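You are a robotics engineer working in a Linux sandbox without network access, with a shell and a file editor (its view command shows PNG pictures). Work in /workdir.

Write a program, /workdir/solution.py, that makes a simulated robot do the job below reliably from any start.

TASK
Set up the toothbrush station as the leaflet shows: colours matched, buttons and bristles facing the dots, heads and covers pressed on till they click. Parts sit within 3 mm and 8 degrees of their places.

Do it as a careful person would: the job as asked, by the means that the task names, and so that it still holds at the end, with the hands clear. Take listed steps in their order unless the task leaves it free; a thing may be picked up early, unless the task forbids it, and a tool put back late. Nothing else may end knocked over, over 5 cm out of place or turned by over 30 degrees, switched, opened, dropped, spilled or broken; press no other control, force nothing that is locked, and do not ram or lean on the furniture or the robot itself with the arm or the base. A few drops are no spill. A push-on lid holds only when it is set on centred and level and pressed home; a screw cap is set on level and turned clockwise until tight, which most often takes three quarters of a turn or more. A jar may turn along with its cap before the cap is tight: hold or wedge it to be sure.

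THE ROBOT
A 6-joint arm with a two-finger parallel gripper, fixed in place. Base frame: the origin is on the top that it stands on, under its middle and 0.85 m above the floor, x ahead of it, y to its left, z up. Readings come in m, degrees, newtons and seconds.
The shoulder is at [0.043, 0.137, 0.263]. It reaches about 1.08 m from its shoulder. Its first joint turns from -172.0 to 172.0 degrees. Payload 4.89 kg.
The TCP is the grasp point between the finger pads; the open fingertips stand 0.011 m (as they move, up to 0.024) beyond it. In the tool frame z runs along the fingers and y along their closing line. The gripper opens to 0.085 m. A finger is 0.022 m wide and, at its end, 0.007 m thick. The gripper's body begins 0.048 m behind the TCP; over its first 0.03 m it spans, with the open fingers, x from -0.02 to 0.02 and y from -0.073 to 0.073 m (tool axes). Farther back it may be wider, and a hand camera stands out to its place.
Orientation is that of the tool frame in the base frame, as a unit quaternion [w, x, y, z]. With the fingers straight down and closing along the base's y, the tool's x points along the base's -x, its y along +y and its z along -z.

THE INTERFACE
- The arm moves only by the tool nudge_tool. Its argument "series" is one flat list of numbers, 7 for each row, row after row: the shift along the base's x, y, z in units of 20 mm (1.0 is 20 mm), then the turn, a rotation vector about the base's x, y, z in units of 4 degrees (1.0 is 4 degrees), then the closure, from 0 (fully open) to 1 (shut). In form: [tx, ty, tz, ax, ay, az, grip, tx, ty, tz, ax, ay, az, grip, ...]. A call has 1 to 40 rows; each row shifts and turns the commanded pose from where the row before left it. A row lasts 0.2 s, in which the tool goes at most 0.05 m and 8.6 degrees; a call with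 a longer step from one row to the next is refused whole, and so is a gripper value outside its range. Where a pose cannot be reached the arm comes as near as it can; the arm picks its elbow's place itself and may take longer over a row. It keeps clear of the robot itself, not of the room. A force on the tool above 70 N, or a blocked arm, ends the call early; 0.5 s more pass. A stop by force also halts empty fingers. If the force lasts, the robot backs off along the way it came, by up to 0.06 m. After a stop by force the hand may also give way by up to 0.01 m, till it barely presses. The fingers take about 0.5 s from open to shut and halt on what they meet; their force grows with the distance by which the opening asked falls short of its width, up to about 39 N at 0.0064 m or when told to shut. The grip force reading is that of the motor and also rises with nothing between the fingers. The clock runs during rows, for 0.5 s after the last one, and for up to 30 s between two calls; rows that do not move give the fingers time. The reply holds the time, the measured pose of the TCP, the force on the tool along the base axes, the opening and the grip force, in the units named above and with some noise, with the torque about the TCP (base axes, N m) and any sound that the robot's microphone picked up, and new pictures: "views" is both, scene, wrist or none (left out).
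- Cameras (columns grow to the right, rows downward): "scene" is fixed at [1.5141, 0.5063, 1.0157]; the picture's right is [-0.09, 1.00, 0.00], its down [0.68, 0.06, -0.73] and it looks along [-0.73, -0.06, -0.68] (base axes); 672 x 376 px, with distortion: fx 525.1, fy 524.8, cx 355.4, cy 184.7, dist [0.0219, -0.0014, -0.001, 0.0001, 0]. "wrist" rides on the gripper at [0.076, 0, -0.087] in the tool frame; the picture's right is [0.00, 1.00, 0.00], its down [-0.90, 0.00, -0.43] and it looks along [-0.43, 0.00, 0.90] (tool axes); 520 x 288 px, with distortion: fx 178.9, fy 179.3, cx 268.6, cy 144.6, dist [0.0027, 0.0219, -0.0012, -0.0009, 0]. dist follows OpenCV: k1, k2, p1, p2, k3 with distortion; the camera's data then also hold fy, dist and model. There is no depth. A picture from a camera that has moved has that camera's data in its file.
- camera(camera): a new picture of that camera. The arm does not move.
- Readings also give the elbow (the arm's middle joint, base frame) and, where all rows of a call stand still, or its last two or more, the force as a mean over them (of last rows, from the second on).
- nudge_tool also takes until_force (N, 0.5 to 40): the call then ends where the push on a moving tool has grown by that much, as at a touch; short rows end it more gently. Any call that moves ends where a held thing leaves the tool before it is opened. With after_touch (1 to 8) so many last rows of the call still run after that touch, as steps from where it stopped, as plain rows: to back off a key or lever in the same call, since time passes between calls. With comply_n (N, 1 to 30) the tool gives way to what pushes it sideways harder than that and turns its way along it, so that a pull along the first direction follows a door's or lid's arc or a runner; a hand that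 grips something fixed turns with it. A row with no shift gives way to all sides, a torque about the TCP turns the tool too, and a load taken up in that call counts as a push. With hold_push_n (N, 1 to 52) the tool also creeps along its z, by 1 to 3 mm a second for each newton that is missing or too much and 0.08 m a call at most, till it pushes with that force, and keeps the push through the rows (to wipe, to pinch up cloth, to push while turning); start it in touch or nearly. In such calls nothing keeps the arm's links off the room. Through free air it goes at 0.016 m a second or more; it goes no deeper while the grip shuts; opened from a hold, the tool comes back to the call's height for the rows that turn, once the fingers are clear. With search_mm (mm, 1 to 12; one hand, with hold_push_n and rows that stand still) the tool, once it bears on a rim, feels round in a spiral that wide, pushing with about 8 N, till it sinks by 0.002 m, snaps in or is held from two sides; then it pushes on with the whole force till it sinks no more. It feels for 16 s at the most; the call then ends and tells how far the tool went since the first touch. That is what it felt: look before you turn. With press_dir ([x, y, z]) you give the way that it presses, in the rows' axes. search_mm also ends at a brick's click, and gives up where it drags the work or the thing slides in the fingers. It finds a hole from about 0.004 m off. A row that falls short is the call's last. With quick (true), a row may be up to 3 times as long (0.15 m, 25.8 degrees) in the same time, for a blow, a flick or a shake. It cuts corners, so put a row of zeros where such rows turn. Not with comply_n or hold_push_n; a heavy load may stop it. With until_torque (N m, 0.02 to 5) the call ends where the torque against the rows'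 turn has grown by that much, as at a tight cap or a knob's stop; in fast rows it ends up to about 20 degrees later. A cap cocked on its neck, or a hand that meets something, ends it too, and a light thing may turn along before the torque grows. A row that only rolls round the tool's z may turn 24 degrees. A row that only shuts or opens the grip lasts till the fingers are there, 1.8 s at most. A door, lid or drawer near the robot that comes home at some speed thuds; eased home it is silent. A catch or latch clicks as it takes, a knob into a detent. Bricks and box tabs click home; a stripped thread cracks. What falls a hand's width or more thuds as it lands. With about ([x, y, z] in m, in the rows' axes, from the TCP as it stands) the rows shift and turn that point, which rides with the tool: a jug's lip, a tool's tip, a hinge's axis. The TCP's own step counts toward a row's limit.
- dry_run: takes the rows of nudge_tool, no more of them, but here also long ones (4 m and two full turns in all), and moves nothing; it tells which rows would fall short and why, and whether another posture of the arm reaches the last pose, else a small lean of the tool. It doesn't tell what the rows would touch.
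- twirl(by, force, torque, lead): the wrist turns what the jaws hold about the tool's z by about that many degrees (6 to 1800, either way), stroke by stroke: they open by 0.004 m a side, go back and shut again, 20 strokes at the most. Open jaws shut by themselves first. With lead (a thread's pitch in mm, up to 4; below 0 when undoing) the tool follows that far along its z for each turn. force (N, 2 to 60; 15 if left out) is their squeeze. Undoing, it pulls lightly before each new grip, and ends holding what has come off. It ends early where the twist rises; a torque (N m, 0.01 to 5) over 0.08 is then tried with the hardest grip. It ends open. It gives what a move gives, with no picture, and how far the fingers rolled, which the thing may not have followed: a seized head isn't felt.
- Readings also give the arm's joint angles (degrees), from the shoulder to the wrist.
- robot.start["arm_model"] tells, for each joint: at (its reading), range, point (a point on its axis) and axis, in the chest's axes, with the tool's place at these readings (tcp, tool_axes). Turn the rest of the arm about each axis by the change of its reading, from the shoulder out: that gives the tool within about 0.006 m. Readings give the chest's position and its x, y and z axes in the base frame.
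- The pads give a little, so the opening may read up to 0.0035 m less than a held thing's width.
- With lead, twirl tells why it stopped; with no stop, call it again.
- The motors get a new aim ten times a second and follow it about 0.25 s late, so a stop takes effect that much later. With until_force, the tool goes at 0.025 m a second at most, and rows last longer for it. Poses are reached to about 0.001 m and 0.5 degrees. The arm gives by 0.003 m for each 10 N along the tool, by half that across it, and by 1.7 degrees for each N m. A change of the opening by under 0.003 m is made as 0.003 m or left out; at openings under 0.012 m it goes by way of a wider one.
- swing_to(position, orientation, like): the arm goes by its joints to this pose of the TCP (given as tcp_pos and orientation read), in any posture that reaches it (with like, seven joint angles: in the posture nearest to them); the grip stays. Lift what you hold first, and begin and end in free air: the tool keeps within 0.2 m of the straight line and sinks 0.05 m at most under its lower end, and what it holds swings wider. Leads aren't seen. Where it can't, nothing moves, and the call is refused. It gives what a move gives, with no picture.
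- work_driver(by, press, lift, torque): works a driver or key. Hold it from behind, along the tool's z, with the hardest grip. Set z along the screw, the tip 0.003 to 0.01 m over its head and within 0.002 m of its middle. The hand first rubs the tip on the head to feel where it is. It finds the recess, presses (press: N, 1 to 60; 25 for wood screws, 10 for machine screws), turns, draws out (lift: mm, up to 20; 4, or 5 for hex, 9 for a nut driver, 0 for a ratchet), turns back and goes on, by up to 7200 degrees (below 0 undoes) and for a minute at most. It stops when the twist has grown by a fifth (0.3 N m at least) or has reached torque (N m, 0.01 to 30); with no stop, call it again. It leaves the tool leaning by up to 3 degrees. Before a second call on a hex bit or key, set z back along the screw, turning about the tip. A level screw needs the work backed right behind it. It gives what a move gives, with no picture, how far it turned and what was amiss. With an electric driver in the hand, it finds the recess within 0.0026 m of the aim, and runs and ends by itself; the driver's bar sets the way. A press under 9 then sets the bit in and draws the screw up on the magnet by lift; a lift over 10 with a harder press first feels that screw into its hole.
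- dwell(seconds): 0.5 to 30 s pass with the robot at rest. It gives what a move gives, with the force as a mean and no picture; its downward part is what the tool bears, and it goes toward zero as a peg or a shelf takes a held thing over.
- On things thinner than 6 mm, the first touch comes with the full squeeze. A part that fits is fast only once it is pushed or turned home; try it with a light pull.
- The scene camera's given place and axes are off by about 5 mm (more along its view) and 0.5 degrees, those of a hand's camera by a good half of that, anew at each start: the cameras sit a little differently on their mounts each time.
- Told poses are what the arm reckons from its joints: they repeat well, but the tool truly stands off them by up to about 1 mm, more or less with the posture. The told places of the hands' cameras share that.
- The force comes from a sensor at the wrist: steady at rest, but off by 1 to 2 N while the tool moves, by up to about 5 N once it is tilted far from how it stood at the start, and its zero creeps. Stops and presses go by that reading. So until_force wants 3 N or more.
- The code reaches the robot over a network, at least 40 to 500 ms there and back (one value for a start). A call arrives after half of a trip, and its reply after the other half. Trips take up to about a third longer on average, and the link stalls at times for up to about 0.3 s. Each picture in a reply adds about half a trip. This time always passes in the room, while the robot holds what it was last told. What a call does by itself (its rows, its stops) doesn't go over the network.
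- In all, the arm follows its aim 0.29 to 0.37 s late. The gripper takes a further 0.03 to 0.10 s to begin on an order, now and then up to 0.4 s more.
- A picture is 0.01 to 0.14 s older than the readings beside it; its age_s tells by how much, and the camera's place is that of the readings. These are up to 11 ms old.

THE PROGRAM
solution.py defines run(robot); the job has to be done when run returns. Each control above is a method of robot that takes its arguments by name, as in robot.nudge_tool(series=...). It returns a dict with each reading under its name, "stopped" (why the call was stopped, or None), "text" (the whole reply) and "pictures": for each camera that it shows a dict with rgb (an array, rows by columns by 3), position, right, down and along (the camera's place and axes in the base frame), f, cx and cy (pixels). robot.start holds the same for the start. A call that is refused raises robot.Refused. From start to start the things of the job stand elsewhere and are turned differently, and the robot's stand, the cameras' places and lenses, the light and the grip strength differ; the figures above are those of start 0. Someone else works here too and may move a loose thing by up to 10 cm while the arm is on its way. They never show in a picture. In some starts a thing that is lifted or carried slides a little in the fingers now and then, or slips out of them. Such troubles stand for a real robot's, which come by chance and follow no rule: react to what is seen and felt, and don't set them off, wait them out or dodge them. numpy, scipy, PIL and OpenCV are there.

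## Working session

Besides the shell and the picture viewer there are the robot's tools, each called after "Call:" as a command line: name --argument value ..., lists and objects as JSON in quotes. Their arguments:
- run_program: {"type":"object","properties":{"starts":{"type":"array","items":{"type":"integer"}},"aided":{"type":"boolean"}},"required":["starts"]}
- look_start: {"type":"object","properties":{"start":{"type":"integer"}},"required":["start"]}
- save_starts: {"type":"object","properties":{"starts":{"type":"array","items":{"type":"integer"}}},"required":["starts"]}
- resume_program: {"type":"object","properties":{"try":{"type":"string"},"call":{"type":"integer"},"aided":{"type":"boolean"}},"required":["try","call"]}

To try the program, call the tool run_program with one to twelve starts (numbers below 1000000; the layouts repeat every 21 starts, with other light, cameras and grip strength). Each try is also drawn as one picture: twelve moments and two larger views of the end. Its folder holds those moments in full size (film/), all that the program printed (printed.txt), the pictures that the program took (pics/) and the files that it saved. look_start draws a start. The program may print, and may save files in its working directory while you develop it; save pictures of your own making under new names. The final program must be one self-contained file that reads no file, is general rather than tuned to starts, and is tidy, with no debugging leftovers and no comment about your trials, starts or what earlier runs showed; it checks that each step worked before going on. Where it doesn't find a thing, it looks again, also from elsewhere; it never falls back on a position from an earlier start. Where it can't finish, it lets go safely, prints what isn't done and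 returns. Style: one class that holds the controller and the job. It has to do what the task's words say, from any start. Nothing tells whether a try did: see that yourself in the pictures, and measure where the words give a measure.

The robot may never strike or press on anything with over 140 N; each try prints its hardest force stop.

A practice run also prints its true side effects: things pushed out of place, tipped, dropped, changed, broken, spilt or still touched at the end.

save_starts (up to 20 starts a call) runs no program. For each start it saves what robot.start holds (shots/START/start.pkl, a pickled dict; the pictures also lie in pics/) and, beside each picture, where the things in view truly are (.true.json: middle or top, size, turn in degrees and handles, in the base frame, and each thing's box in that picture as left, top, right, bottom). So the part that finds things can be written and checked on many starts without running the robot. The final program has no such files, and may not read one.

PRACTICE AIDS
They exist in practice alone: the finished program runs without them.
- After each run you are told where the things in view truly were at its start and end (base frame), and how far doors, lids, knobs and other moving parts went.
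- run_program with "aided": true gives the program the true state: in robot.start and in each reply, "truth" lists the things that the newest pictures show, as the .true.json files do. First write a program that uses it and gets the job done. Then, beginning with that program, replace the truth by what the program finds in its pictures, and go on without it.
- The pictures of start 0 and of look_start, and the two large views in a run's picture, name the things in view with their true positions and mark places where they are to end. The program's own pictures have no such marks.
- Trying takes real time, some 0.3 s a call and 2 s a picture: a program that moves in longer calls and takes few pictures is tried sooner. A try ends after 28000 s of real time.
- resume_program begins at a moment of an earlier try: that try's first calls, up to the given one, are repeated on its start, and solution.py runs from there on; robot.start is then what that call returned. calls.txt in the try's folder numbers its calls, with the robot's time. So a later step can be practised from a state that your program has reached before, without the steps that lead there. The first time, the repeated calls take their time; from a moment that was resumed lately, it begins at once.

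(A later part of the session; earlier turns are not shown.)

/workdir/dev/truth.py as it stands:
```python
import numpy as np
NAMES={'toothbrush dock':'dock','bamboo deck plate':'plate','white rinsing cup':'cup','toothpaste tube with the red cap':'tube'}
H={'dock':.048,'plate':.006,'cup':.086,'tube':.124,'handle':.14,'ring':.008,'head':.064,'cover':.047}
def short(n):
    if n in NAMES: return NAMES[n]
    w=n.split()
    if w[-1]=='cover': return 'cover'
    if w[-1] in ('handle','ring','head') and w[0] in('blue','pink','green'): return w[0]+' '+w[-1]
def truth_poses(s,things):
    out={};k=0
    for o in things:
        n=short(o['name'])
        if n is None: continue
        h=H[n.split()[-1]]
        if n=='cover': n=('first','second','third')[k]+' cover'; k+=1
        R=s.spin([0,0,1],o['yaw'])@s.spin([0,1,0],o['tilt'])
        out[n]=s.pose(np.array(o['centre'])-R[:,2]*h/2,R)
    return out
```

```bash
cd /workdir; cat src/35_find.py src/50_see.py
```

```text
    # ------------------------------------------------------------------ searching

    def probes(self, name):
        """Groups of points in and round a thing, with the paint that they show (weight over 0) or do not show."""
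        kind, colour = self.kind(name), name.split()[0]
        axis = lambda *heights: [(0, 0, z) for z in heights]
        circle = lambda r, *heights, n=8: [(r * np.cos(a), r * np.sin(a), z) for z in heights
                                           for a in np.linspace(0, 2 * np.pi, n, endpoint=False)]
        frame = lambda x, y, z: [(x * i, y * j, z) for i in np.linspace(-1, 1, 7) for j in np.linspace(-1, 1, 5)
                                 if max(abs(i), abs(j)) == 1]
        if kind == "dock":
            return [(frame(0.092, 0.055, 0.034) + frame(0.05, 0.02, 0.034), "dark", 1), (frame(0.125, 0.087, 0.016), "dark", -1)]
        if kind == "plate":
            return [(frame(0.095, 0.057, 0.006), "wood", 1), (frame(0.11, 0.073, 0.006), "wood", -0.6),
                    ([(x, y, 0.006) for x, y, _ in WELLS.values()], "wood", -0.4)]
        if kind == "leaflet":
            panel = lambda x, y: self.apply(LEAFLET, np.array(frame(x, y, 0)) + [*LEAFLET_PANEL, 0])
            return [(panel(0.05, 0.029), "wood", 1), (panel(0.066, 0.045), "wood", -1)]
        if kind in ("rack", "tray"):
            x, y = BULK[kind][0][2:]
            return [(frame(x - 0.008, y - 0.008, 0.008), "shade", -3), (frame(x + 0.012, y + 0.012, 0.008), "shade", 3)]
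        if kind == "cup":
            return [(circle(0.027, 0.0858, n=16), "shade", 6), (circle(0.0215, 0.0858, n=16), "shade", -4.5),
                    (circle(0.0325, 0.0858, n=16), "shade", -1.5)]
        if kind == "tube":
            return [(circle(0.007, 0.022), "red", 1), (circle(0.024, 0.022), "red", -0.6), ([(0, -0.011, 0.065)], "red", 0.2),
                    (axis(0.1, 0.115), "pale", 0.2)]
        if kind == "handle":
            return [(axis(0.035, 0.045, 0.095, 0.105) + circle(0.009, 0.07, 0.1), colour, 1), (circle(0.025, 0.07, 0.1), colour, -0.8)]
        if kind == "ring":
            return [(circle(0.008, 0.008), colour, 1), (axis(0.008), colour, -0.3), (circle(0.016, 0.008), colour, -0.8)]
        if kind == "head":
            return [(axis(0.01), colour, 0.5), ([(0, -0.0045, 0.058)], colour, 0.7), (axis(0.035), "pale", 0.2),
                    (circle(0.014, 0.058), colour, -0.7), (circle(0.014, 0.01), colour, -0.5)]
        return [(circle(0.007, 0.008, 0.0235, 0.039, n=4), "cover", 1), (circle(0.021, 0.012, 0.035), "cover", -0.5),
                (axis(-0.01, 0.057), "cover", -0.2)]

    def attitudes(self, name, rests):
        """The ways in which a thing may stand or lie on surfaces of these heights, in the bench's axes."""
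        kind = self.kind(name)
        if kind in ("rack", "tray", "leaflet"):
            return [self.upright([0, 0, 0], turn) for turn in range(-24, 25, 4)]
        if kind in ("dock", "plate"):
            heights = [0] if kind == "dock" else PLATE_RESTS
            return [self.upright([0, 0, z], turn) for z in heights for turn in range(0, 360, 6)]
        turns = range(0, 360, 45) if kind in ("head", "tube") else [0]
        standing = [self.upright([0, 0, z], turn) for z in rests for turn in turns]
        lying = [self.lying(name, [0, 0, z], self.spin(UP, turn) @ self.spin([0, 1, 0], 90))
                 for z in rests for turn in range(0, 360, 15)]
        return standing + lying

    def lying(self, name, spot, rotation):
        """The pose of a part that lies with its middle over a spot."""
        return self.pose(spot + BULK[self.kind(name)][0][2] * UP, rotation) @ self.pose(-self.middle(name, np.eye(4)))

    def scan(self, name, views, area, rests, count):
        """The likeliest poses of a thing within an area of the bench (left, front, right, back), by its paints."""
        step = 0.005 if self.kind(name) in ("dock", "plate", "leaflet", "rack", "tray") else 0.0025
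        attitudes, probes = self.attitudes(name, rests), self.probes(name)
        cells = [[np.round(self.apply(T, points) / [step, step, 0.004]).astype(int) for points, _, _ in probes] for T in attitudes]
        pad = max(np.abs(group[:, :2]).max() for groups in cells for group in groups)
        u, v = np.meshgrid(*(low + step * np.arange(-pad, int((high - low) / step) + pad)
                             for low, high in zip(area[:2], area[2:])))
        sights, slices = {}, {}

        def level(paint, k):
            if k not in sights:
                points = self.apply(self.bench, np.dstack([u, v, np.full(u.shape, 0.004 * k)])).astype(np.float32)
                pixels = [self.project(view, points) for view in views]
                sights[k] = [(p, self.sample(self.layer(view, "free hand") * self.layer(view, "free load"), p)
                              / ((points - view.told[:3, 3]) ** 2).sum(2)) for view, p in zip(views, pixels)]
            if (paint, k) not in slices:
                total = sum(w * self.sample(self.layer(view, "match " + paint), p) for view, (p, w) in zip(views, sights[k]))
                weight = sum(w for _, w in sights[k])
                slices[paint, k] = np.float32(np.where(weight > 0.1, total / (weight + 1e-6), 0.7 * (paint == "shade")))
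            return slices[paint, k]

        rows, columns = u.shape[0] - 2 * pad, u.shape[1] - 2 * pad
        scores = np.zeros((len(attitudes), rows, columns), np.float32)
        for score, groups in zip(scores, cells):
            for group, (_, paint, weight) in zip(groups, probes):
                for i, j, k in group:
                    score += weight / len(group) * level(paint, k)[pad + j:pad + j + rows, pad + i:pad + i + columns]
        found = []
        standing = np.array([self.tilt(T) < 30 for T in attitudes])
        for group in (np.flatnonzero(standing), np.flatnonzero(~standing)):
            best = scores[group].max(0, initial=0)
            j, i = np.nonzero((best == ndimage.maximum_filter(best, 9)) & (best > 0.12))
            for k in np.argsort(-best[j, i])[:20]:
                T = attitudes[group[scores[group, j[k], i[k]].argmax()]]
                found.append((best[j[k], i[k]], self.bench @ self.moved(T, [area[0] + i[k] * step, area[1] + j[k] * step, 0])))
        found.sort(key=lambda pair: -pair[0])
        return [(score, T) for score, T in found if self.vacant(name, T)][:count]

    def vacant(self, name, T):
        """Whether a part could be at a pose without floating or being inside something else."""
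        if any(decoy == name and np.linalg.norm(self.middle(name, T) - place) < 0.02 for decoy, place in self.decoys):
            return False
        if self.kind(name) not in GRIPS:
            return True
        room = self.distance(self.middle(name, T), (name, "rack", "tray", "clutter"))
        return room > 0.5 * min(BULK[self.kind(name)][0][1:3]) - 0.001 and self.above_floor(name, T) < 0.025

    def above_floor(self, name, T):
        """How far a standing or lying part is above what is under its middle."""
        middle = self.middle(name, T)
        half = BULK[self.kind(name)][0][2] if 30 < self.tilt(T) < 150 else self.middle(name, np.eye(4))[2]
        return middle[2] - half - self.floor(middle)

    def settle_on(self, name, T, views, slack=1.0, askew=False):
        """Fit a thing's outline near a pose in which it stands, lies or leans; slack is how doubtful that pose is."""
        if askew:
            fit = self.refine(name, T, views, (0.006, 0.006, 0.006, 7, 7, 10), reach=0.008 * slack)
        elif self.kind(name) not in GRIPS:
            fit = self.refine(name, T, views, (0.01, 0.01, 0.0001, 0.05, 0.05, 5), self.bench[:3, :3], 0.005 * slack)
        else:
            rise = self.above_floor(name, T)
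            grounded = abs(rise) < 0.007 and "tray" in self.poses
            leeway = (0.005, 0.005, 0.0001 if grounded else 0.002, 0.5, 0.5, 12)
            fit = self.refine(name, self.moved(T, -rise * UP * grounded), views,
                              (0.005, 0.005, 0.0015, 12, 2, 10) if 30 < self.tilt(T) < 150 else leeway,
                              self.spin(UP, self.bearing(T[:3, 2])), 0.004 * slack)
        if self.kind(name) == "cover":
            fit.share *= min(1, self.tint(name, fit.pose, views) / 0.35)
        return fit

    def measure(self, name, T, views):
        """Fit a thing as it stands or lies, or as leaning if the pictures clearly say so."""
        fit = self.settle_on(name, T, views)
        if self.calibrated and name != "dock" and fit.share < 0.85:
            leaning = self.settle_on(name, fit.pose, views, askew=True)
            if leaning.share > max(fit.share + 0.1, self.enough(name) + 0.05):
                return leaning
        return fit

    def tint(self, name, T, views):
        """How strongly the pictures show a cover's tint where a pose puts it."""
        points = self.apply(T, self.probes(name)[0][0])
        tint, free = (np.array([self.sample(self.layer(view, key), self.project(view, points)) for view in views])
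                      for key in ("match cover", "free hand"))
        return (tint * free).sum() / (free.sum() + 1e-6)

    def dome_odds(self, T, views):
        """Odds that a cover's dome is at the end that its pose says: its wall ends in a seam 7 mm short of there."""
        steps = 0
        for view in views:
            eye = self.apply(np.linalg.inv(T), view.told[:3, 3])
            z, angle = np.meshgrid(np.arange(-6, 101) / 2000, np.arctan2(eye[1], eye[0]) + np.linspace(-1, 1, 25))
            wall = self.apply(T, np.dstack([0.0128 * np.cos(angle), 0.0128 * np.sin(angle), z]))
            pixels = self.project(view, wall)
            seen = self.sample(self.layer(view, "free hand"), pixels).min(1) > 0.99
            if seen.sum() > 8:
                steps = steps + np.median(np.gradient(self.sample(np.float32(view.rgb), pixels[seen]), axis=1), axis=0)
        steps = np.linalg.norm(steps + np.zeros((107, 3)), axis=1) + 0.1
        said, other = (np.minimum(edge[:13], edge[80:93]).max() for edge in (steps, steps[::-1]))
        return said / other

    def orient(self, name, T, views):
        """The best fit among the turns and ends-over of a thing that look much alike, with its margin over the rest."""
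        kind = self.kind(name)
        turns = {"dock": 2, "plate": 2, "handle": 10, "head": 6, "tube": 8}.get(kind, 1)
        poses = [T @ self.upright([0, 0, 0], 360 * k / turns) for k in range(turns)]
        if kind in ("cover", "cup") or kind in ("handle", "head", "tube") and self.tilt(T) > 30:
            over = self.pose(2 * self.middle(name, np.eye(4)), self.spin([1, 0, 0], 180))
            poses += [pose @ over for pose in poses]
        if kind == "plate" and name not in self.done:
            poses += [self.upright([*pose[:2, 3], z], self.heading(pose)) for pose in poses for z in PLATE_RESTS]
        fits = [self.settle_on(name, pose, views) for pose in poses]
        most = max(fit.count for fit in fits) + 1
        for fit in fits:
            fit.merit = (fit.share - 0.35) * fit.count / most
            if kind == "cover":
                fit.merit += np.log(self.dome_odds(fit.pose, views)) / 16
                fit.merit += self.faith.get(name, 0) * (fit.pose[:3, 2] @ self.poses.get(name, T)[:3, 2] > 0)
        best = max(fits, key=lambda fit: fit.merit)
        others = [fit.merit for fit in fits if np.trace(fit.pose[:3, :3].T @ best.pose[:3, :3]) < 2.7]
        fit = self.measure(name, best.pose, views)
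        fit.margin = best.merit - max(others, default=-1)
        return fit

    def enough(self, name):
        """The least share of a thing's outline that has to be found to believe in it."""
        return 0.6 if name in ("dock", "plate") and self.calibrated else 0.45

    def detect(self, name, views, area):
        """Find a thing in pictures; None if nothing in the area looks enough like it."""
        fits = []
        for score, T in self.scan(name, views, area, (0.004, 0.04) if self.done else (0.004,), 5):
            fit = self.settle_on(name, T, views, 1.8)
            fits.append((min(score, 0.8) + fit.share + 0.1 * (self.tilt(T) < 30), fit.pose))
        fits = [self.orient(name, T, views) for _, T in sorted(fits, key=lambda pair: -pair[0])[:2]]
        fits = [fit for fit in fits if fit.share > self.enough(name) and self.vacant(name, fit.pose)]
        return max(fits, key=lambda fit: fit.share + 0.1 * (self.tilt(fit.pose) < 30), default=None)

    # ------------------------------------------------------------------ measuring

    def survey(self):
        """Find the leaflet, which tells how the bench runs, and then all the things of the job."""
        scene = self.robot.start["pictures"]["scene"]
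        eye, along = np.array(scene["position"]), np.array(scene["along"])
        centre = eye - along * eye[2] / along[2]
        self.bench = self.upright(centre, self.bearing(centre)) @ self.pose([0, 0.11, 0])
        self.poses.clear()
        block = lambda left, front, right, back, top: (
            self.bench @ self.pose([(left + right) / 2, (front + back) / 2, top / 2]),
            np.array([right - left, back - front, top]) / 2, False)
        self.fixtures["clutter"] = [block(-0.35, -0.3, 0.6, 0.4, 0.3)]
        self.shift(max(0.36 - self.tool[2, 3], 0) * UP)
        for u in (-0.05, -0.2, 0.1):
            views = self.visit(self.pose(self.apply(self.bench, [u, -0.15, 0.45]), self.hand(self.heading(self.bench) + 90, -10)))
            if views:
                self.balance(views[0])
                leaflet = self.detect("leaflet", views, (-0.35, -0.25, 0.35, 0.25))
                if leaflet:
                    break
        else:
            raise Setback("the leaflet is not to be seen")
        self.bench = leaflet.pose
        self.fixtures["leaflet"] = [(self.bench @ LEAFLET @ self.pose([0, 0.152, -0.006]), np.array([0.213, 0.156, 0.008]), False)]
        clutter = [block(-0.55, 0.02, -0.21, 0.4, 0.16), block(-0.55, 0.22, 0.8, 0.4, 0.22), block(-0.8, 0.28, 0.8, 0.6, 1.2)]
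        self.fixtures["clutter"] = clutter + [block(*BENCH, 0.15)]
        self.find_all(views + self.overview())
        self.fixtures["clutter"] = clutter
        self.calibrate()
        return True

    def visit(self, tool):
        """The picture from a tool pose, in a list that is empty if the hand can't go there."""
        free = self.clearance(self.solve(tool[None]), self.gap, load=self.load()).min() > 0.014
        return [self.snap()] if free and self.travel(tool, rest=4) else []

    def overview(self, seen=()):
        """Pictures along the whole bench: from the front, or else from other sides than those seen."""
        front = self.unit(UP - 0.5 * self.bench[:3, 1])
        places = sorted((self.apply(self.bench, [u, -0.08, 0]) for u in (-0.27, -0.04, 0.19, 0.38)),
                        key=lambda place: np.linalg.norm(place - self.tool[:3, 3]))
        return [view for place in places
                for view in self.look(place, 1, (-0.06, 0, 0.25), seen=seen, leans=(0, 15, 30),
                                      prefer=lambda rays: -3 * rays @ (UP if seen else front))]

    def around(self, point, reach):
        """The part of the bench round a point."""
        middle = np.clip(self.apply(np.linalg.inv(self.bench), point)[:2], BENCH[:2], BENCH[2:])
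        return np.r_[np.maximum(middle - reach, BENCH[:2]), np.minimum(middle + reach, BENCH[2:])]

    def find_all(self, views):
        """Find every thing in the pictures of the bench, looking again for what they don't show."""
        def find(name, *areas):
            for again in (False, True):
                if again:
                    views.extend(self.overview(seen=views))
                for area in (*areas, BENCH):
                    fit = self.detect(name, views, area)
                    if fit:
                        self.poses[name] = fit.pose
                        return fit.pose
            raise Setback("the " + name + " is not to be seen")

        find("dock")
        plate = find("plate")
        self.fit_camera(views)
        handles = [find(colour + " handle")[:3, 3] for colour in COLOURS]
        rack = np.median(handles, axis=0) - 0.058 * self.bench[:3, 1]
        for name, middle in (("rack", rack), ("tray", self.apply(plate, [0.042, 0.036, 0]))):
            fit = self.detect(name, views, self.around(middle, 0.04))
            if fit:
                self.poses[name] = fit.pose
        for name in ORDER:
            if name not in self.poses:
                find(name, *[self.around(rack, 0.1)] * (self.kind(name) in ("ring", "head")))

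    def fit_camera(self, views):
        """Fit the dock, the plate and the seat of the hand's camera together; gives the lesser share found."""
        for reach in (0.009, 0.003):
            fits = self.fit({name: (self.poses[name], np.eye(3), (0.02, 0.02, 0.0001, 0.1, 0.1, 10))
                             for name in ("dock", "plate")}, views, reach, True)
            self.poses.update({name: fit.pose for name, fit in fits.items()})
            for view in views:
                view.maps.pop("free hand", None)
        return min(fit.share for fit in fits.values())

    def calibrate(self):
        """Find how the hand's camera really sits, from close pictures of the dock and the plate."""
        stations = [("plate", 0.1, 0), ("dock", 0.22, 90)] + [("dock", 0.11, azimuth) for azimuth in (90, 0, -90, 180)]
        for _ in range(3):
            views = []
            for name, height, azimuth in stations:
                for change in (0, 25, -25, 50, -50):
                    rotation = self.hand(self.heading(self.bench) + azimuth + change)
                    view = self.visit(self.pose(self.poses[name][:3, 3] + height * UP, rotation))
                    if view:
                        views += view
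                        break
            mount = self.mount
            if self.fit_camera(views) > 0.75:
                self.calibrated = True
                return
            self.mount = mount
            for name in ("dock", "plate"):
                self.locate(name)
        raise Setback("the hand's camera can't be checked against the dock and the plate")

    def inspect(self, name, count=2, seen=()):
        """Close pictures of a thing, from the sides that tell most about it."""
        T, kind = self.poses[name], self.kind(name)
        spot = (0.02, 0, 0.06) if kind in ("ring", "head", "cover") else (0.01, 0, 0.09)
        if self.held == "plate":
            spot = (0.03, 0.17, 0.13)
        prefer = None
        if 30 < self.tilt(T) < 150:
            prefer = lambda rays: 4 * np.abs(rays @ T[:3, 2])
        elif kind in ("handle", "head", "tube"):
            prefer = lambda rays: 4 * np.maximum(rays @ T[:3, 1], -0.6)
        views = self.look(self.middle(name, T), count, spot, (name,), seen, prefer=prefer)
        if kind in ("head", "tube") and self.tilt(T) < 30:
            top = self.apply(T, [0, 0, BULK[kind][-1][1]])
            views += self.look(top, 1, self.eye[:3, 3] + [-0.008, 0, 0.065], (name,), leans=(0, 15), prefer=lambda rays: -20 * rays[:, 2])
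        return views

    def gone(self, name, view):
        """Whether a picture has a good view of a thing's place and does not show it there."""
        fit = self.settle_on(name, self.poses[name], [view])
        return fit.count > 40 and fit.share < 0.6 * self.enough(name)

    def examine(self, name, views):
        """Measure a thing near where it is believed to be; False if the pictures don't show it there."""
        if name in self.done and self.kind(name) == "handle":
            fit = self.refine(name, self.poses[name], views, (0.002, 0.002, 0.0001, 0.5, 0.5, 0.3), reach=0.004)
        else:
            fit = (self.settle_on if name in self.done else self.measure)(name, self.poses[name], views)
        if fit.share < self.enough(name):
            return False
        self.update(name, fit.pose)
        return True

    def recheck(self, name):
        """Measure again the thing that a part is set on or through; search for the station if it has moved."""
        carrier = self.carrier(name)
        if carrier == "dock" or not self.examine(carrier, self.inspect(carrier)):
            self.locate("dock" if name == "plate" else "plate")

    def update(self, name, T):
        """Note a thing's new pose. The fitted plate stands for the dock, and what is set on it goes along."""
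        if name == "plate" and name in self.done:
            change = T @ np.linalg.inv(self.poses[name])
            if np.abs(self.apply(change - np.eye(4), self.apply(T, np.array(PINS)))).max() > 0.0015:
                self.poses.update({part: change @ self.poses[part] for part in self.done})
            self.poses["dock"] = T @ self.pose([0, 0, -SEATS["plate"][1]])
        self.poses[name] = T

    def locate(self, name):
        """Measure a thing from close by, and search for it if it is not where it was. Gives the pictures."""
        seen = []
        for _ in range(5):
            if name not in self.lost:
                views = self.inspect(name)
                fit = self.orient(name, self.poses[name], views)
                if fit.share > self.enough(name) and fit.margin < 0.06:
                    views += self.inspect(name, seen=views)
                    fit = self.orient(name, fit.pose, views)
                if fit.share > self.enough(name):
                    self.update(name, fit.pose)
                    self.faith[name] = min(fit.margin, 0.1)
                    return views
                self.lost.add(name)
                if seen:
                    self.decoys.append((name, self.middle(name, self.poses[name])))
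            self.faith.pop(name, None)
            seen = seen + self.overview(seen)
            fit = self.detect(name, seen, self.around(self.poses[name][:3, 3], 0.14)) or self.detect(name, seen, BENCH)
            if fit:
                self.update(name, fit.pose)
                self.lost.remove(name)
        raise Setback("the " + name + " is not to be found")
```

```bash
cd /workdir; cat src/40_hands.py
```

```text
    # ------------------------------------------------------------ planning a hold

    def grasps(self, name, T):
        """Ways to hold a part that stands or lies so: the tool's pose in the part's frame, and what goes with it."""
        kind, found = self.kind(name), []
        plays = PLAYS if self.tilt(T) > 30 or self.round else PLAYS[:1]

        def add(point, width, R, depth, cost, style):
            found.extend(SimpleNamespace(
                pose=self.pose(point + R[:, 2] * (depth - self.tip(width)), R), width=width, opening=width + play,
                cost=cost + 550 * (0.0095 - depth) + 400 * (PLAYS[0] - play), pitch=180 - self.tilt(R),
                style=(point[2], depth, play, *style)) for play in plays if T[2, :3] @ R[:, 2] < -0.25)

        if kind == "plate":
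            for (left, right), side in product((("cup", "tube"), ("blue handle", "pink handle")), (90, -90)):
                (a, y, ra), (b, _, rb) = WELLS[left], WELLS[right]
                add(np.array([(a + ra + b - rb) / 2, y, 0.006]), b - rb - a - ra, self.hand(side), 0.0055,
                    left != "cup", (left, side))
            return found
        lying, depths = 30 < self.tilt(T) < 150, (0.0095, 0.005, 0.001, -0.003)
        spare = [(height, width, (), ()) for height, width in SPARE_GRIPS[kind] if lying]
        for height, width, turns, pitches in GRIPS[kind] + spare:
            extra = 0 if turns else 3
            if lying:
                turns = self.bearing(T[2, :3]) + np.add.outer([0, 180], [0, 15, -15, 30, -30]).ravel()
            if self.tilt(T) > 30:
                pitches = (28, 36, 45, 55, 65, 90, 115, 125, 135, 144, 152)
            for turn, pitch, flip in product(turns, pitches, (False, True)):
                R = self.hand(turn, pitch, flip)
                cost = extra + 8 * abs(T[2, :3] @ R[:, 1]) + (pitch / 30 if pitch <= 20 else 2 + abs(pitch - 45) / 30)
                for depth in depths[:3 if pitch == 90 else 4] if pitch > 20 else depths[:1] * (pitch > 0 or not flip):
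                    add(np.array([0, 0, height]), round(np.linalg.norm(R[:, 1] * width), 3), R, depth, cost, (pitch, flip))
        if lying and kind == "cover":
            for side, lean, flip, depth in product((90, -90), (0, 20, 35, 45, 55, 62), (False, True), depths):
                R = T[:3, :3].T @ self.hand(self.bearing(T[:3, 2]) + side, lean, flip)
                add(np.array([0, 0, 0.0235]), 0.047, R, depth, 6, (side, lean, flip))
        return found

    def rate(self, name, tools, grasps, skip=()):
        """What it costs to hold a part at tool poses, the open hand passing upward or back along the fingers."""
        steps, skip = (0.025, 0.06), (*skip, *(("plate", "dock") if name == "plate" else ()))
        q = self.solve(np.array([tools] + [self.moved(tools, d * UP) for d in steps]
                                + [tools @ self.pose([0, 0, -d]) for d in steps]))
        gaps = [(grasp.width, grasp.opening) for grasp in grasps]
        cost = np.full((2, len(grasps)), np.inf)
        for width, opening in set(gaps):
            these = (np.array(gaps) == (width, opening)).all(1) & (np.ptp(q[:3, :, 5], axis=0) < 60)
            if these.any():
                room = self.clearance(q[:, these].reshape(-1, 6), opening, skip).reshape(5, these.sum(), -1)
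                shut = self.clearance(q[:2, these].reshape(-1, 6), width - 0.002, (name, *skip)).reshape(2, these.sum(), -1)
                room = np.minimum([room[:3].min(0), room[[0, 3, 4]].min(0)], shut.min(0))
                least = room.min(2)
                tight = np.sqrt(np.exp(-np.maximum(room, 0) / 0.005).sum(2)) + 2500 * np.clip(0.001 - least, 0, None)
                cost[:, these] = np.where(least > -0.0025, 2 * tight + np.abs(q[0, these, 5]) / 200
                                          + np.clip(35 - q[0, these, 2], 0, None) / 20, np.inf)
        for tool in self.tried:
            cost += 3 * np.clip(1 - np.linalg.norm((tools - tool)[:, :3] * [1, 1, 1, 25], axis=(1, 2)), 0, 1)
        return cost

    def way_out(self, name, tool):
        """The direction in which the open hand best leaves a part, and comes to it."""
        upward, backward = self.rate(name, tool[None], [self.grasp])[:, 0]
        return UP if upward < backward else -tool[:3, 2]

    def plan(self, name, T, ends, free_turn=True):
        """Grasps with the part's end pose, best first. ends(grasp) lists the poses in which a grasp may leave it."""
        grasps = [grasp for grasp in self.grasps(name, T) if len(ends(grasp))]
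        if not grasps:
            return []
        costs = self.rate(name, T @ np.array([g.pose for g in grasps]), grasps).min(0) + [g.cost for g in grasps]
        options, styles = [], set()
        for k in np.argsort(costs)[:np.isfinite(costs).sum()]:
            if not (free_turn and grasps[k].style in styles):
                styles.add(grasps[k].style)
                options += [(costs[k] + np.linalg.norm((end - T)[:3, :3]) / 5, grasps[k], end) for end in ends(grasps[k])]
        if not options:
            return []
        costs, grasps, ends = zip(*options)
        tools = np.array([end @ g.pose for g, end in zip(grasps, ends)])
        costs = costs + self.rate(name, tools, grasps, (name,)).min(0)
        return [(grasps[k], ends[k]) for k in np.argsort(costs)[:np.isfinite(costs).sum()]]

    def turned(self, T):
        """A pose with every turn about its own axis."""
        return T @ np.array([self.upright([0, 0, 0], turn) for turn in ANY_TURN])

    def plan_fitting(self, name, any_turn):
        kind, seat = self.kind(name), self.seat(name)
        seats = self.turned(seat) if any_turn else [seat]
        return self.plan(name, self.poses[name], lambda grasp: seats if grasp.pitch < SEATS[kind][4] + 1 else [], any_turn)

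    def plan_standing(self, name, T, spot):
        """Stand a part that is posed so on a spot."""
        stands, before = self.turned(self.pose(spot)), self.poses[name]
        self.poses[name] = T
        options = self.plan(name, T, lambda grasp: stands if grasp.pitch < 70 else [])
        self.poses[name] = before
        return options

    def plan_laying(self, name, spot):
        """Lay a part down with its top toward the arm, from where it is easily stood up."""
        T, kind = self.poses[name], self.kind(name)

        def ends(grasp):
            closing = T[:3, :3] @ grasp.pose[:3, 1]
            R = T[:3, :3] if self.tilt(T) < 150 else self.spin(closing, 90) @ T[:3, :3]
            if (R @ grasp.pose[:3, 2])[2] > 0:
                R = self.spin(closing, 180) @ R
            turns = self.bearing(-spot) - self.bearing(R[:, 2]) + np.arange(-30, 106, 15)
            return [self.pose(spot + BULK[kind][-1][2] * UP, self.spin(UP, turn) @ R)
                    @ self.pose([0, 0, -BULK[kind][-1][1] / 2]) for turn in turns]

        return self.plan(name, T, ends)

    def free_spots(self, name):
        """Places on the worktop or a tray, in easy reach, with most room round them."""
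        u, v = np.meshgrid(np.arange(-0.26, 0.3, 0.01), np.arange(-0.19, -0.035, 0.01))
        spots = self.apply(self.bench, np.c_[u.ravel(), v.ravel(), 0 * u.ravel()])
        spots[:, 2] = self.floor(spots)
        height = np.array([0.03, 0.06, 0.1])
        room = (self.distance(spots + height[:, None, None] * UP, (name,)) / np.sqrt(height[:, None] / 0.1)).min(0)
        around = np.concatenate([r * self.turned(np.eye(4))[::2, :3, 0] for r in (0.008, 0.015, 0.022, 0.029)])
        flat = (self.distance(spots + 0.004 * UP + around[:, None], (name,)) > 0.003).all(0)
        room = np.where(flat & (spots[:, 2] < 0.01), room - 0.05 * np.abs(np.hypot(*spots[:, :2].T) - 0.8), -1)
        chosen = []
        while len(chosen) < 4 and room.max() > 0:
            chosen.append(spots[room.argmax()])
            room[np.linalg.norm(spots - chosen[-1], axis=1) < 0.05] = -1
        return chosen

    def floor(self, points):
        """Height of the worktop, a tray or the station's deck under points."""
        height = np.zeros(np.shape(points)[:-1])
        for name in ("rack", "tray", "dock", "plate"):
            if name in self.poses and (name != "plate" or name in self.done):
                T, (_, top, *half) = self.poses[name], BULK[name][0]
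                height[(np.abs(self.apply(np.linalg.inv(T), points)[..., :2]) < half).all(-1)] = T[2, 3] + top
        return height

    def carrier(self, name):
        kind = SEATS[self.kind(name)][0]
        if kind == "dock":
            return kind
        return (COLOURS[COVERS.index(name)] if name in COVERS else name.split()[0]) + " " + kind

    def seat(self, name):
        """The pose in which a part belongs. A head's turn is midway between its handle's and the dock's."""
        x, y, _ = WELLS.get(name, (0, 0, 0))
        T, dock = self.poses[self.carrier(name)], self.poses["dock"]
        return T @ self.upright([x, y, SEATS[self.kind(name)][1]], self.wrap(self.heading(dock) - self.heading(T)) / 2)

    # ------------------------------------------------------------ taking and setting down

    def take(self, name, grasp, views):
        """Pick a part up, after a last look at it from just above."""
        T, self.grasp = self.poses[name], grasp
        out = self.way_out(name, T @ grasp.pose)
        self.tried.append(T @ grasp.pose)
        self.set_gap(grasp.opening)
        if not self.travel(self.moved(T @ grasp.pose, 0.06 * out), rest=4):
            raise Setback("no clear way to the " + name)
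        last = self.snap()
        if self.gone(name, last) or not self.examine(name, views + [last]):
            raise Setback("the " + name + " is no longer where it was")
        T = self.carried(T, self.poses[name], name)
        goal = T @ grasp.pose
        self.settle(self.moved(goal, 0.035 * out), out)
        if self.glide(goal, 0.005, rest=2, until_force=6):
            raise Setback("the hand met something on its way to the " + name)
        self.grip(name)
        if not -(0.02 if name == "tube" else 0.007) < self.gap - grasp.width < 0.007 or self.gap < 0.003:
            raise Setback("the " + name + " is not in the hand")
        self.held, self.in_hand = name, np.linalg.inv(self.tool) @ T
        self.in_hand[1, 3] = np.linalg.inv(grasp.pose)[1, 3]
        grasp.gap, grasp.source = self.gap, T
        if self.shift(0.03 * UP, 0.005) or self.shift(0.025 * UP, 0.01, rest=4):
            raise Setback("the " + name + " did not come up")
        self.check_load()

    def grip(self, name):
        """Shut the fingers; on the soft tube only until they hold it."""
        if name != "tube":
            return self.set_gap(0)
        for gap in np.arange(self.gap - 0.0064, 0, -0.0032):
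            self.set_gap(gap)
            if self.reading["finger_force"] > 11.5:
                break

    def holding(self):
        return self.gap > self.grasp.gap - 0.005 and self.reading["finger_force"] > 5

    def check_load(self):
        """See that the part is still in the hand and how it sits there now. Gives the picture."""
        name, view = self.held, self.snap()
        if not self.holding():
            raise Setback("the " + name + " slipped out")
        leeway = (0.004, 0.004, 0.0003, 1, 2, 5) if name == "plate" else (0.001, 0.0003, 0.0005, 0.5, 1.5, 10 if name == "tube" else 2)
        fit = self.refine(name, self.tool @ self.in_hand, [view], leeway, self.tool[:3, :3], 0.008 if name == "plate" else 0.004)
        self.trace("load", name, fit, view)
        if name in ("plate", "tube") and fit.share > 0.35:
            self.in_hand = np.linalg.inv(self.tool) @ fit.pose
        return view

    def carried(self, before, after, name):
        """A newly measured pose, turned about its own axis like the earlier one if the part is round."""
        if self.kind(name) not in ROUND:
            return after
        return after @ self.pose(rotation=self.spin(UP, self.heading(np.linalg.inv(after) @ before)))

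    def tool_for(self, T):
        """The tool pose that brings the held part to a pose."""
        return T @ np.linalg.inv(self.in_hand)

    def rise_over(self, T):
        """How far the held part stands above a pose."""
        return (self.tool @ self.in_hand)[2, 3] - T[2, 3]

    def hover(self, T, height):
        """Carry the held part to a height above a pose and check it there. Gives the picture."""
        if not self.travel(self.moved(self.tool_for(T), height * UP), rest=4):
            raise Setback("no clear way for the " + self.held)
        return self.check_load()

    def lower(self, T, height):
        """Lower the held part from a height onto a pose until it touches; gives how far above the pose that was."""
        self.settle(self.moved(self.tool_for(T), height * UP))
        return self.touch(T)

    def touch(self, T):
        touched = self.glide(self.moved(self.tool_for(T), -0.012 * UP), 0.004, until_force=4)
        if not self.holding():
            raise Setback("the " + self.held + " slipped out")
        return self.rise_over(T) if touched else -np.inf

    def feel_in(self, T, lead, caught):
        """Lower the held part into a seat, trying beside it while it lands on the rim; True once it is caught."""
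        rise = self.lower(T, lead + 0.004)
        for offset in FEELERS:
            self.trace("touch", self.held, rise)
            if not caught < rise < lead + 0.008:
                break
            self.shift(0.0035 * UP)
            self.glide(self.moved(self.tool_for(T), offset + (rise + 0.0035) * UP), rest=2)
            rise = self.touch(self.moved(T, offset))
        return -np.inf < rise < caught

    def push(self, force):
        """Press straight down; True if something clicked."""
        self.follow([self.aim] * 10, hold_push_n=force, press_dir=[0, 0, -1])
        return any("snap" in sound or "click" in sound for sound in self.sounds)

    def insert(self, name, turn):
        """Bring the held part onto its seat, turned so on it, press it on if it is one that clicks, and let go."""
        kind = self.kind(name)
        carrier, _, lead, caught, _ = SEATS[kind]
        for attempt in range(3):
            if attempt or name == "plate":
                self.recheck(name)
            view = self.hover(self.seat(name) @ turn, lead + 0.02)
            if name != "plate" and self.gone("plate", view):
                continue
            if name != "plate" and carrier == "dock":
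                self.examine("plate", [view])
            end = self.seat(name) @ turn
            self.sounds.clear()
            if self.feel_in(end, lead, caught):
                if kind in PRESSED and any(self.push(force) for force in (24, 38, 52)):
                    self.clicked.add(name)
                return self.release(end)
            self.shift((lead + 0.02 - self.rise_over(end)) * UP, 0.005)
        self.tried.append(self.tool_for(self.seat(name) @ turn))
        self.faith[name] = -0.1
        raise Setback("the " + name + " does not go into its place")

    def press_top(self, name):
        """Press a loosely set part home with the tips of the shut fingers."""
        top = self.apply(self.seat(name), [0, 0, BULK[self.kind(name)][-1][1] + self.tip(0)])
        self.set_gap(0)
        for azimuth in (90, -90, 0, 180):
            tool = self.pose(top + 0.03 * UP, self.hand(self.heading(self.poses["dock"]) + azimuth))
            if self.travel(tool):
                self.sounds.clear()
                if self.shift(-0.035 * UP, 0.004, until_force=5) and any(self.push(force) for force in (30, 52)):
                    self.clicked.add(name)
                self.glide(tool, 0.005)
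                return
        raise Setback("no clear way to the " + name)

    def set_down(self, T):
        self.hover(T, 0.04)
        self.lower(T, 0.015)
        self.release(T)

    def park(self):
        """Set the held part down at a free spot, or else where it came from."""
        name, ends = self.held, [self.grasp.source]
        if name != "plate" and self.grasp.pitch < 70:
            ends = [end for spot in self.free_spots(name) for end in self.turned(self.pose(spot))] + ends
        costs = self.rate(name, self.tool_for(np.array(ends)), [self.grasp] * len(ends)).min(0)
        costs[-1] = min(costs[-1] + 10, 1e6)
        self.set_down(ends[np.argmin(costs)])

    def release(self, T):
        """Open the fingers a little over a pose and draw them back."""
        name, self.held = self.held, None
        here = self.tool @ self.in_hand
        self.poses[name] = self.moved(T, (here[:3, 3] - T[:3, 3]) * [1, 1, 0])
        self.set_gap(self.grasp.opening)
        out = self.way_out(name, self.tool)
        self.shift(0.02 * out, 0.005)
        self.shift(0.04 * out, 0.012)

    def trace(self, *what):
        pass
```

```bash
cd /workdir; cat src/60_job.py; cat dev/foot_dev.py; cat dev/off.py
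```

```text
    # -------------------------------------------------------------------- the job

    def run(self):
        try:
            self.persist(self.survey)
            for name in ORDER:
                if self.kind(name) == "handle" and not any(self.kind(part) == "handle" for part in self.done):
                    for cover in COVERS:
                        if self.tilt(self.poses[cover]) > 30:
                            self.persist(self.stand_up, cover)
                self.persist(self.install, name)
                self.done.append(name)
        except (Setback, self.robot.Refused) as trouble:
            print("Stopped:", trouble)
        self.withdraw()
        left = [name for name in ORDER if name not in self.done]
        print("Not done: " + ", ".join(left) if left else "The toothbrush station is set up.")

    def persist(self, step, *part):
        """Repeat a step until it finds its work done, clearing up after each setback."""
        setbacks, troubled = 0, False
        for self.round in range(16):
            try:
                if troubled:
                    self.recover()
                troubled = False
                if step(*part):
                    return
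            except (Setback, self.robot.Refused) as trouble:
                self.trace("SETBACK", part, trouble)
                print("Setback:", trouble)
                setbacks, troubled = setbacks + 1, True
                if setbacks > 7:
                    break
        raise Setback("too many tries at the " + (part[0] if part else "survey of the bench"))

    def install(self, name):
        """Look at a part and, unless it is in its place, bring it one move nearer to that."""
        kind = self.kind(name)
        self.set_gap(0.085)
        if SEATS[kind][0] != "dock" and self.off_seat(name)[0] > 0.015:
            self.recheck(name)
        views = self.locate(name)
        distance, turn = self.off_seat(name)
        if kind not in PRESSED and distance < 0.003 and turn < min(4 + self.round / 2, 6.5):
            return True
        if kind in PRESSED and distance < 0.016 and turn < 6.5:
            self.press_top(name)
            return name in self.clicked
        options = self.plan_fitting(name, kind in ROUND)
        if not options and kind in ("handle", "tube"):
            options = self.plan_fitting(name, True)
        if options:
            grasp, end = options[0]
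            self.take(name, grasp, views)
            self.insert(name, np.linalg.inv(self.seat(name)) @ end)
        else:
            self.restage(name, views)
        return name in self.clicked

    def stand_up(self, name):
        """Look at a part and, unless it stands upright, bring it one move nearer to that."""
        self.set_gap(0.085)
        views = self.locate(name)
        if self.tilt(self.poses[name]) < 30:
            return True
        self.restage(name, views)
        return False

    def off_seat(self, name):
        """How far a part is from its place: distance and degrees."""
        off = np.linalg.inv(self.seat(name)) @ self.poses[name]
        return np.linalg.norm(off[:3, 3]), max(self.tilt(off), 0 if self.kind(name) in ROUND else abs(self.heading(off)))

    def restage(self, name, views):
        """Stand a part at a free spot, or else lay it there so that it can be stood up next."""
        spots = self.free_spots(name)
        standing = (option for spot in spots for option in self.plan_standing(name, self.poses[name], spot))
        laying = [(option, spot) for spot in spots for option in self.plan_laying(name, spot)[:12]]
        promising = (option for option, spot in laying if self.plan_standing(name, option[1], spot))
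        for grasp, end in chain(standing, promising, (option for option, _ in laying)):
            self.take(name, grasp, views)
            return self.set_down(end)
        raise Setback("the hand can't get at the " + name)

    def recover(self):
        """Set down what is still held, open the hand and draw it back."""
        if self.held and not self.holding():
            self.mislay()
        if self.held:
            self.park()
        else:
            self.set_gap(max(self.gap, self.grasp.opening if self.grasp else 0))
            self.shift(0.04 * UP, until_force=10)

    def mislay(self):
        """Guess where a part fell: back to where it came from, onto its seat, or else somewhere under the hand."""
        name, self.held = self.held, None
        under = (self.tool @ self.in_hand)[:3, 3] * [1, 1, 0]
        unpressed = self.moved(self.seat(name), HEAD_TRAVEL * UP * (self.kind(name) == "head"))
        places = [T for T in (self.grasp.source, unpressed) if np.linalg.norm(T[:2, 3] - under[:2]) < 0.012]
        self.poses[name] = places[0] if places else self.upright(under)
        if not places:
            self.lost.add(name)

    def withdraw(self):
        """End with the hand empty and clear of everything."""
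        try:
            if self.held:
                self.recover()
            self.travel(self.pose(self.apply(self.bench, [-0.1, -0.2, 0.4]), self.hand(self.heading(self.bench) + 90)))
        except (Setback, self.robot.Refused) as trouble:
            print("The hand could not be drawn back:", trouble)


import sys, os, time, pickle, copy, traceback
sys.path.insert(0, '/workdir/dev')
from devtools import *
from truth import truth_poses, short, H


class Dev(Station):
    def __init__(s, robot):
        s.log = open('dev.log', 'w'); s.true = {}; s.kept = []; s.raw = []; s.notes = []
        super().__init__(robot)
        s.learn(robot.start, 'start')

    def say(s, *a):
        print(f"[{s.robot.n} {s.reading['time_s']:.0f}s]", *a, file=s.log, flush=True)

    def learn(s, reply, why=''):
        s.fresh = set()
        for o in reply.get('truth') or []:
            n = short(o['name'])
            if n is None: continue
            c = np.array(o['centre'])
            if n == 'cover':
                known = [k for k in s.true if k.startswith('cover')]
                free = [k for k in known if k not in s.fresh]
                if why == 'start' or len(known) < 3 and min([np.linalg.norm(s.true[k][0] - c) for k in known] + [1]) > .02: n = f'cover{len(known)}'
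                else:
                    n = min(free, key=lambda k: np.linalg.norm(s.true[k][0] - c))
                    if np.linalg.norm(s.true[n][0] - c) > .004 and getattr(s, 'lastcover', None) in free: n = s.lastcover
            if n in s.true and np.linalg.norm(s.true[n][0] - c) > .004 and n != getattr(s, 'touched', None) and not (n.startswith('cover') and 'cover' in str(getattr(s, 'touched', ''))):
                s.say('!!! MOVED', n, (s.true[n][0] * 1000).round(), '->', (c * 1000).round(), o['yaw'], o['tilt']); s.notes.append('moved ' + n)
            s.true[n] = c, o['yaw'], o['tilt']; s.fresh.add(n)

    def err(s, name, T):
        k = s.kind(name)
        if k not in H: return ''
        m = s.apply(T, [0, 0, H[k] / 2])
        keys = [q for q in s.true if q.startswith('cover')] if k == 'cover' else [name] * (name in s.true)
        if not keys: return ''
        key = min(keys, key=lambda q: np.linalg.norm(s.true[q][0] - m)); c, yaw, tilt = s.true[key]
        if k == 'cover': s.nearcover = key
        y = '' if k in ROUND else f' y{s.wrap(s.heading(T) - yaw):.0f}'
        return f"err{((m - c) * 1000).round(1)}{y} t{s.tilt(T):.0f}/{tilt}" + ('' if key in s.fresh else ' (old)')

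    def snap(s):
        r = s.robot.camera(camera='wrist'); s.learn(r); v = s.view_of(r['pictures']['wrist'])
        w = copy.copy(v); w.maps = {}; w.n = s.robot.n; w.truth = r.get('truth'); w.held = s.held; w.in_hand = s.in_hand; s.kept.append(w)
        return v

    def keep(s, tag):
        d = {k: v for k, v in s.__dict__.items() if k not in ('robot', 'models', 'log', 'kept')}
        pickle.dump(d, open(f'ck_{s.robot.n}.pkl', 'wb')); s.say('== ck', tag)
        pickle.dump(s.kept, open(f'views_{s.robot.n}.pkl', 'wb')); s.kept = []

    def survey(s):
        if s.calibrated: return True
        super().survey(); s.say('mount', d6(s, s.mount, np.eye(4)), 'bench', s.bench[:3, 3], s.heading(s.bench))
        for n, T in s.poses.items(): s.say('  found', n, s.err(n, T))
        return True

    def persist(s, step, name=None):
        if name is None: return super().persist(step)
        if name in s.done: s.done.remove(name); return
        s.keep(step.__name__ + ' ' + name); super().persist(step, name)

    def detect(s, name, views, area):
        f = super().detect(name, views, area)
        if f is None or s.done: s.say('detect', name, f and (round(f.share, 2), f.count, s.err(name, f.pose)))
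        return f

    def fit_camera(s, views):
        r = super().fit_camera(views); s.say('camera', len(views), round(r, 2), d6(s, s.mount, np.eye(4))); return r

    def orient(s, name, T, views):
        f = super().orient(name, T, views)
        if sys._getframe(1).f_code.co_name == 'locate': s.say('locate', name, len(views), f'share {f.share:.2f} n{f.count} margin {f.margin:.2f}', s.err(name, f.pose))
        return f

    def examine(s, name, views):
        r = super().examine(name, views); f = s.lastfit; s.say('examine', name, len(views), f'share {f.share:.2f} n{f.count}', s.err(name, f.pose))
        return r

    def refine(s, *a, **k):
        s.lastfit = super().refine(*a, **k); return s.lastfit

    def gone(s, name, view):
        r = super().gone(name, view)
        if r or s.lastfit.share < .5: s.say('gone?', name, r, f'share {s.lastfit.share:.2f} n{s.lastfit.count}')
        return r

    def off_seat(s, name):
        r = super().off_seat(name)
        if r[0] < .015: s.say('off seat', name, f'{r[0] * 1000:.1f}mm {r[1]:.1f}deg')
        return r

    def take(s, name, grasp, views):
        s.touched = name; s.err(name, s.poses[name])
        if 'cover' in name: s.lastcover = getattr(s, 'nearcover', None)
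        s.say('take', name, grasp.style[1] * 1000, round(grasp.style[0], 3), grasp.style[2:]); super().take(name, grasp, views); s.say('  gap', s.gap, s.reading['finger_force'])

    def push(s, force):
        z = s.tool[2, 3]; r = super().push(force); s.say('push', force, r, f'{(s.tool[2, 3] - z) * 1000:.1f}mm', s.reading.get('mean force'), s.reading['stopped'] or ''); return r

    def trace(s, what, name, *a):
        if what == 'load':
            f = a[0]; s.say('load', name, 'kept', s.err(name, s.tool @ s.in_hand), '| fit', s.err(name, f.pose), f'share {f.share:.2f} n{f.count}')
        elif what == 'SETBACK': s.say('SETBACK', a[0], s.sounds); s.notes.append(str(a[0])[:90])
        elif what == 'touch': s.say('touch', name, f'{a[0] * 1000:.1f}')
        else: s.say(what, name, *a)

    def verdict(s):
        s.touched = 'cover'; r = s.robot.camera(camera='scene'); s.learn(r)
        if 'dock' not in s.true: return
        s.learn(s.robot.camera(camera='wrist'))
        c, yaw, _ = s.true['dock']; D = s.upright(c * [1, 1, 0], yaw); out = []
        for n in ORDER:
            k = s.kind(n); x, y, _ = WELLS.get(n if k not in ('ring', 'head', 'cover') else s.carrier(n), (0, 0, 0))
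            want = s.apply(D, [x, y, SEATS[k][1] + .014 * (SEATS[k][0] != 'dock') + H[k] / 2])
            key = min((q for q in s.true if q.startswith('cover')), key=lambda q: np.linalg.norm(s.true[q][0] - want)) if k == 'cover' else n
            c, yw, tl = s.true[key]; e = np.linalg.norm(c - want) * 1000; a = 0 if k in ROUND else s.wrap(yw - yaw)
            out.append(f"{n[0] + k[:3]} {e:.1f}" + (f"/{a:.0f}" if k not in ROUND else '') + (f" t{tl}" if tl > 1 else '') + ('!!' if e > 2.9 or abs(a) > 7 or tl > 7 else ''))
        s.say('VERDICT', ' | '.join(out)); print(' | '.join(out))


def run(robot):
    s = Dev(Logged(robot))
    if os.path.exists('/workdir/tmp/resume.txt') and robot.start['time_s'] > 0:
        restore(s, open('/workdir/tmp/resume.txt').read().strip()); s.robot.n = 1000
    try:
        s.run()
    except Exception:
        s.say(traceback.format_exc()); print(traceback.format_exc()[-600:])
    s.keep('end'); s.verdict(); print('notes', s.notes, 'cpu', round(time.process_time()))
import sys,pickle,glob,os,time,importlib.util,numpy as np,cv2
sys.path.insert(0,'/workdir/dev')
from truth import *
np.set_printoptions(precision=4,suppress=True,linewidth=170)
src=''.join(open(f).read() for f in sorted(glob.glob('/workdir/src/*.py')))
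open('/workdir/tmp/sol.py','w').write(src); sys.path.insert(0,'/workdir/tmp')
import sol
class Fake:
    def __init__(s,start): s.start=start
def load(n):
    D=pickle.load(open(f'/workdir/runs/009_start{n}/data.pkl','rb'))
    st=pickle.load(open(f'/workdir/shots/{n}/start.pkl','rb'))
    s=sol.Station(Fake(st)); s.bench=D['bench']; D['P']=truth_poses(s,D['truth'])
    return s,D
SETS=(3,5,6,8,11,12,13,14)
def grid(ims,cols,out='/workdir/tmp/a.png'):
    h=max(i.shape[0] for i in ims); w=max(i.shape[1] for i in ims)
    ims=[cv2.copyMakeBorder(i if i.ndim==3 else np.dstack([i]*3),0,h-i.shape[0],0,w-i.shape[1],0) for i in ims]
    while len(ims)%cols: ims.append(np.zeros_like(ims[0]))
    cv2.imwrite(out,np.vstack([np.hstack(ims[i:i+cols]) for i in range(0,len(ims),cols)])[:,:,::-1])
def crop(im,c,r,sc):
    im=cv2.copyMakeBorder(im,300,300,300,300,0); x,y=int(c[0])+300,int(c[1])+300
    return cv2.resize(im[y-r:y+r,x-r:x+r],None,fx=sc,fy=sc,interpolation=cv2.INTER_CUBIC)
def overlay(s,name,T,v,r=45,sc=4,c=None):
    c=s.project(v,s.middle(name,T)) if c is None else c
    im=crop(v.rgb,c,r,sc); P,px,n,pt=s.outline(name,T,v)
    for p,k in zip(px,pt):
        q=((p-[int(c[0])-r,int(c[1])-r]+.5)*sc-.5); cv2.circle(im,(int(q[0]*16),int(q[1]*16)),14,(255,255,0) if k!='any' else (255,0,0),-1,cv2.LINE_AA,4)
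    return im
FLAT=(.02,.02,.0002,.1,.1,10)
def calib(s,D):
    s.balance(D['high'][0]); s.poses=dict(D['P'])
    vs=D['cal']+D['over'][1:3]+D['plate']
    r=s.fit({k:(D['P'][k],np.eye(3),FLAT) for k in('dock','plate')},vs,0.009,True)
    r=s.fit({k:(r[k].pose,np.eye(3),FLAT) for k in('dock','plate')},vs,0.003,True)
    for v in sum((v for v in D.values() if isinstance(v,list) and v and hasattr(v[0],'maps')),[]): v.maps={}
    return r
def err(s,T,G):
    return np.r_[(T[:3,3]-G[:3,3])*1000,s.wrap(s.heading(T)-s.heading(G)),s.tilt(T)]
def run_state(d,ck=None):
    """Station as it was at a checkpoint of a dev run, and all views of the run"""
    n=int(d.split('start')[-1].strip('/'))%21
    st=pickle.load(open(f'/workdir/shots/{n}/start.pkl','rb')); s=sol.Station(Fake(st))
    num=lambda f:int(f.split('_')[-1][:-4])
    cks=sorted(glob.glob(d+'/ck_*.pkl'),key=num); k=cks[0] if ck is None else f'{d}/ck_{ck}.pkl'
    stand=s.fixtures['stand']; lim=s.limits; s.__dict__.update(pickle.load(open(k,'rb'))); s.fixtures['stand']=stand; s.calibrated='tray' in s.poses; s.limits=lim
    V=sum((pickle.load(open(f,'rb')) for f in sorted(glob.glob(d+'/views_*.pkl'),key=num)),[])
    return s,V
def locates(d,kinds):
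    """(name, views, true pose) of each logged locate"""
    import re
    s,V=run_state(d); out=[]
    for l in open(d+'/dev.log'):
        m=re.match(r'\[(\d+) \d+s\] locate (.*?) (\d) share',l)
        if m and s.kind(m.group(2)) in kinds:
            vs=[v for v in V if v.n<=int(m.group(1))][-int(m.group(3)):]; name=m.group(2)
            P=truth_poses(s,vs[-1].truth)
            if name in P: out.append((name,vs,P[name],l.strip()))
    return s,out
```

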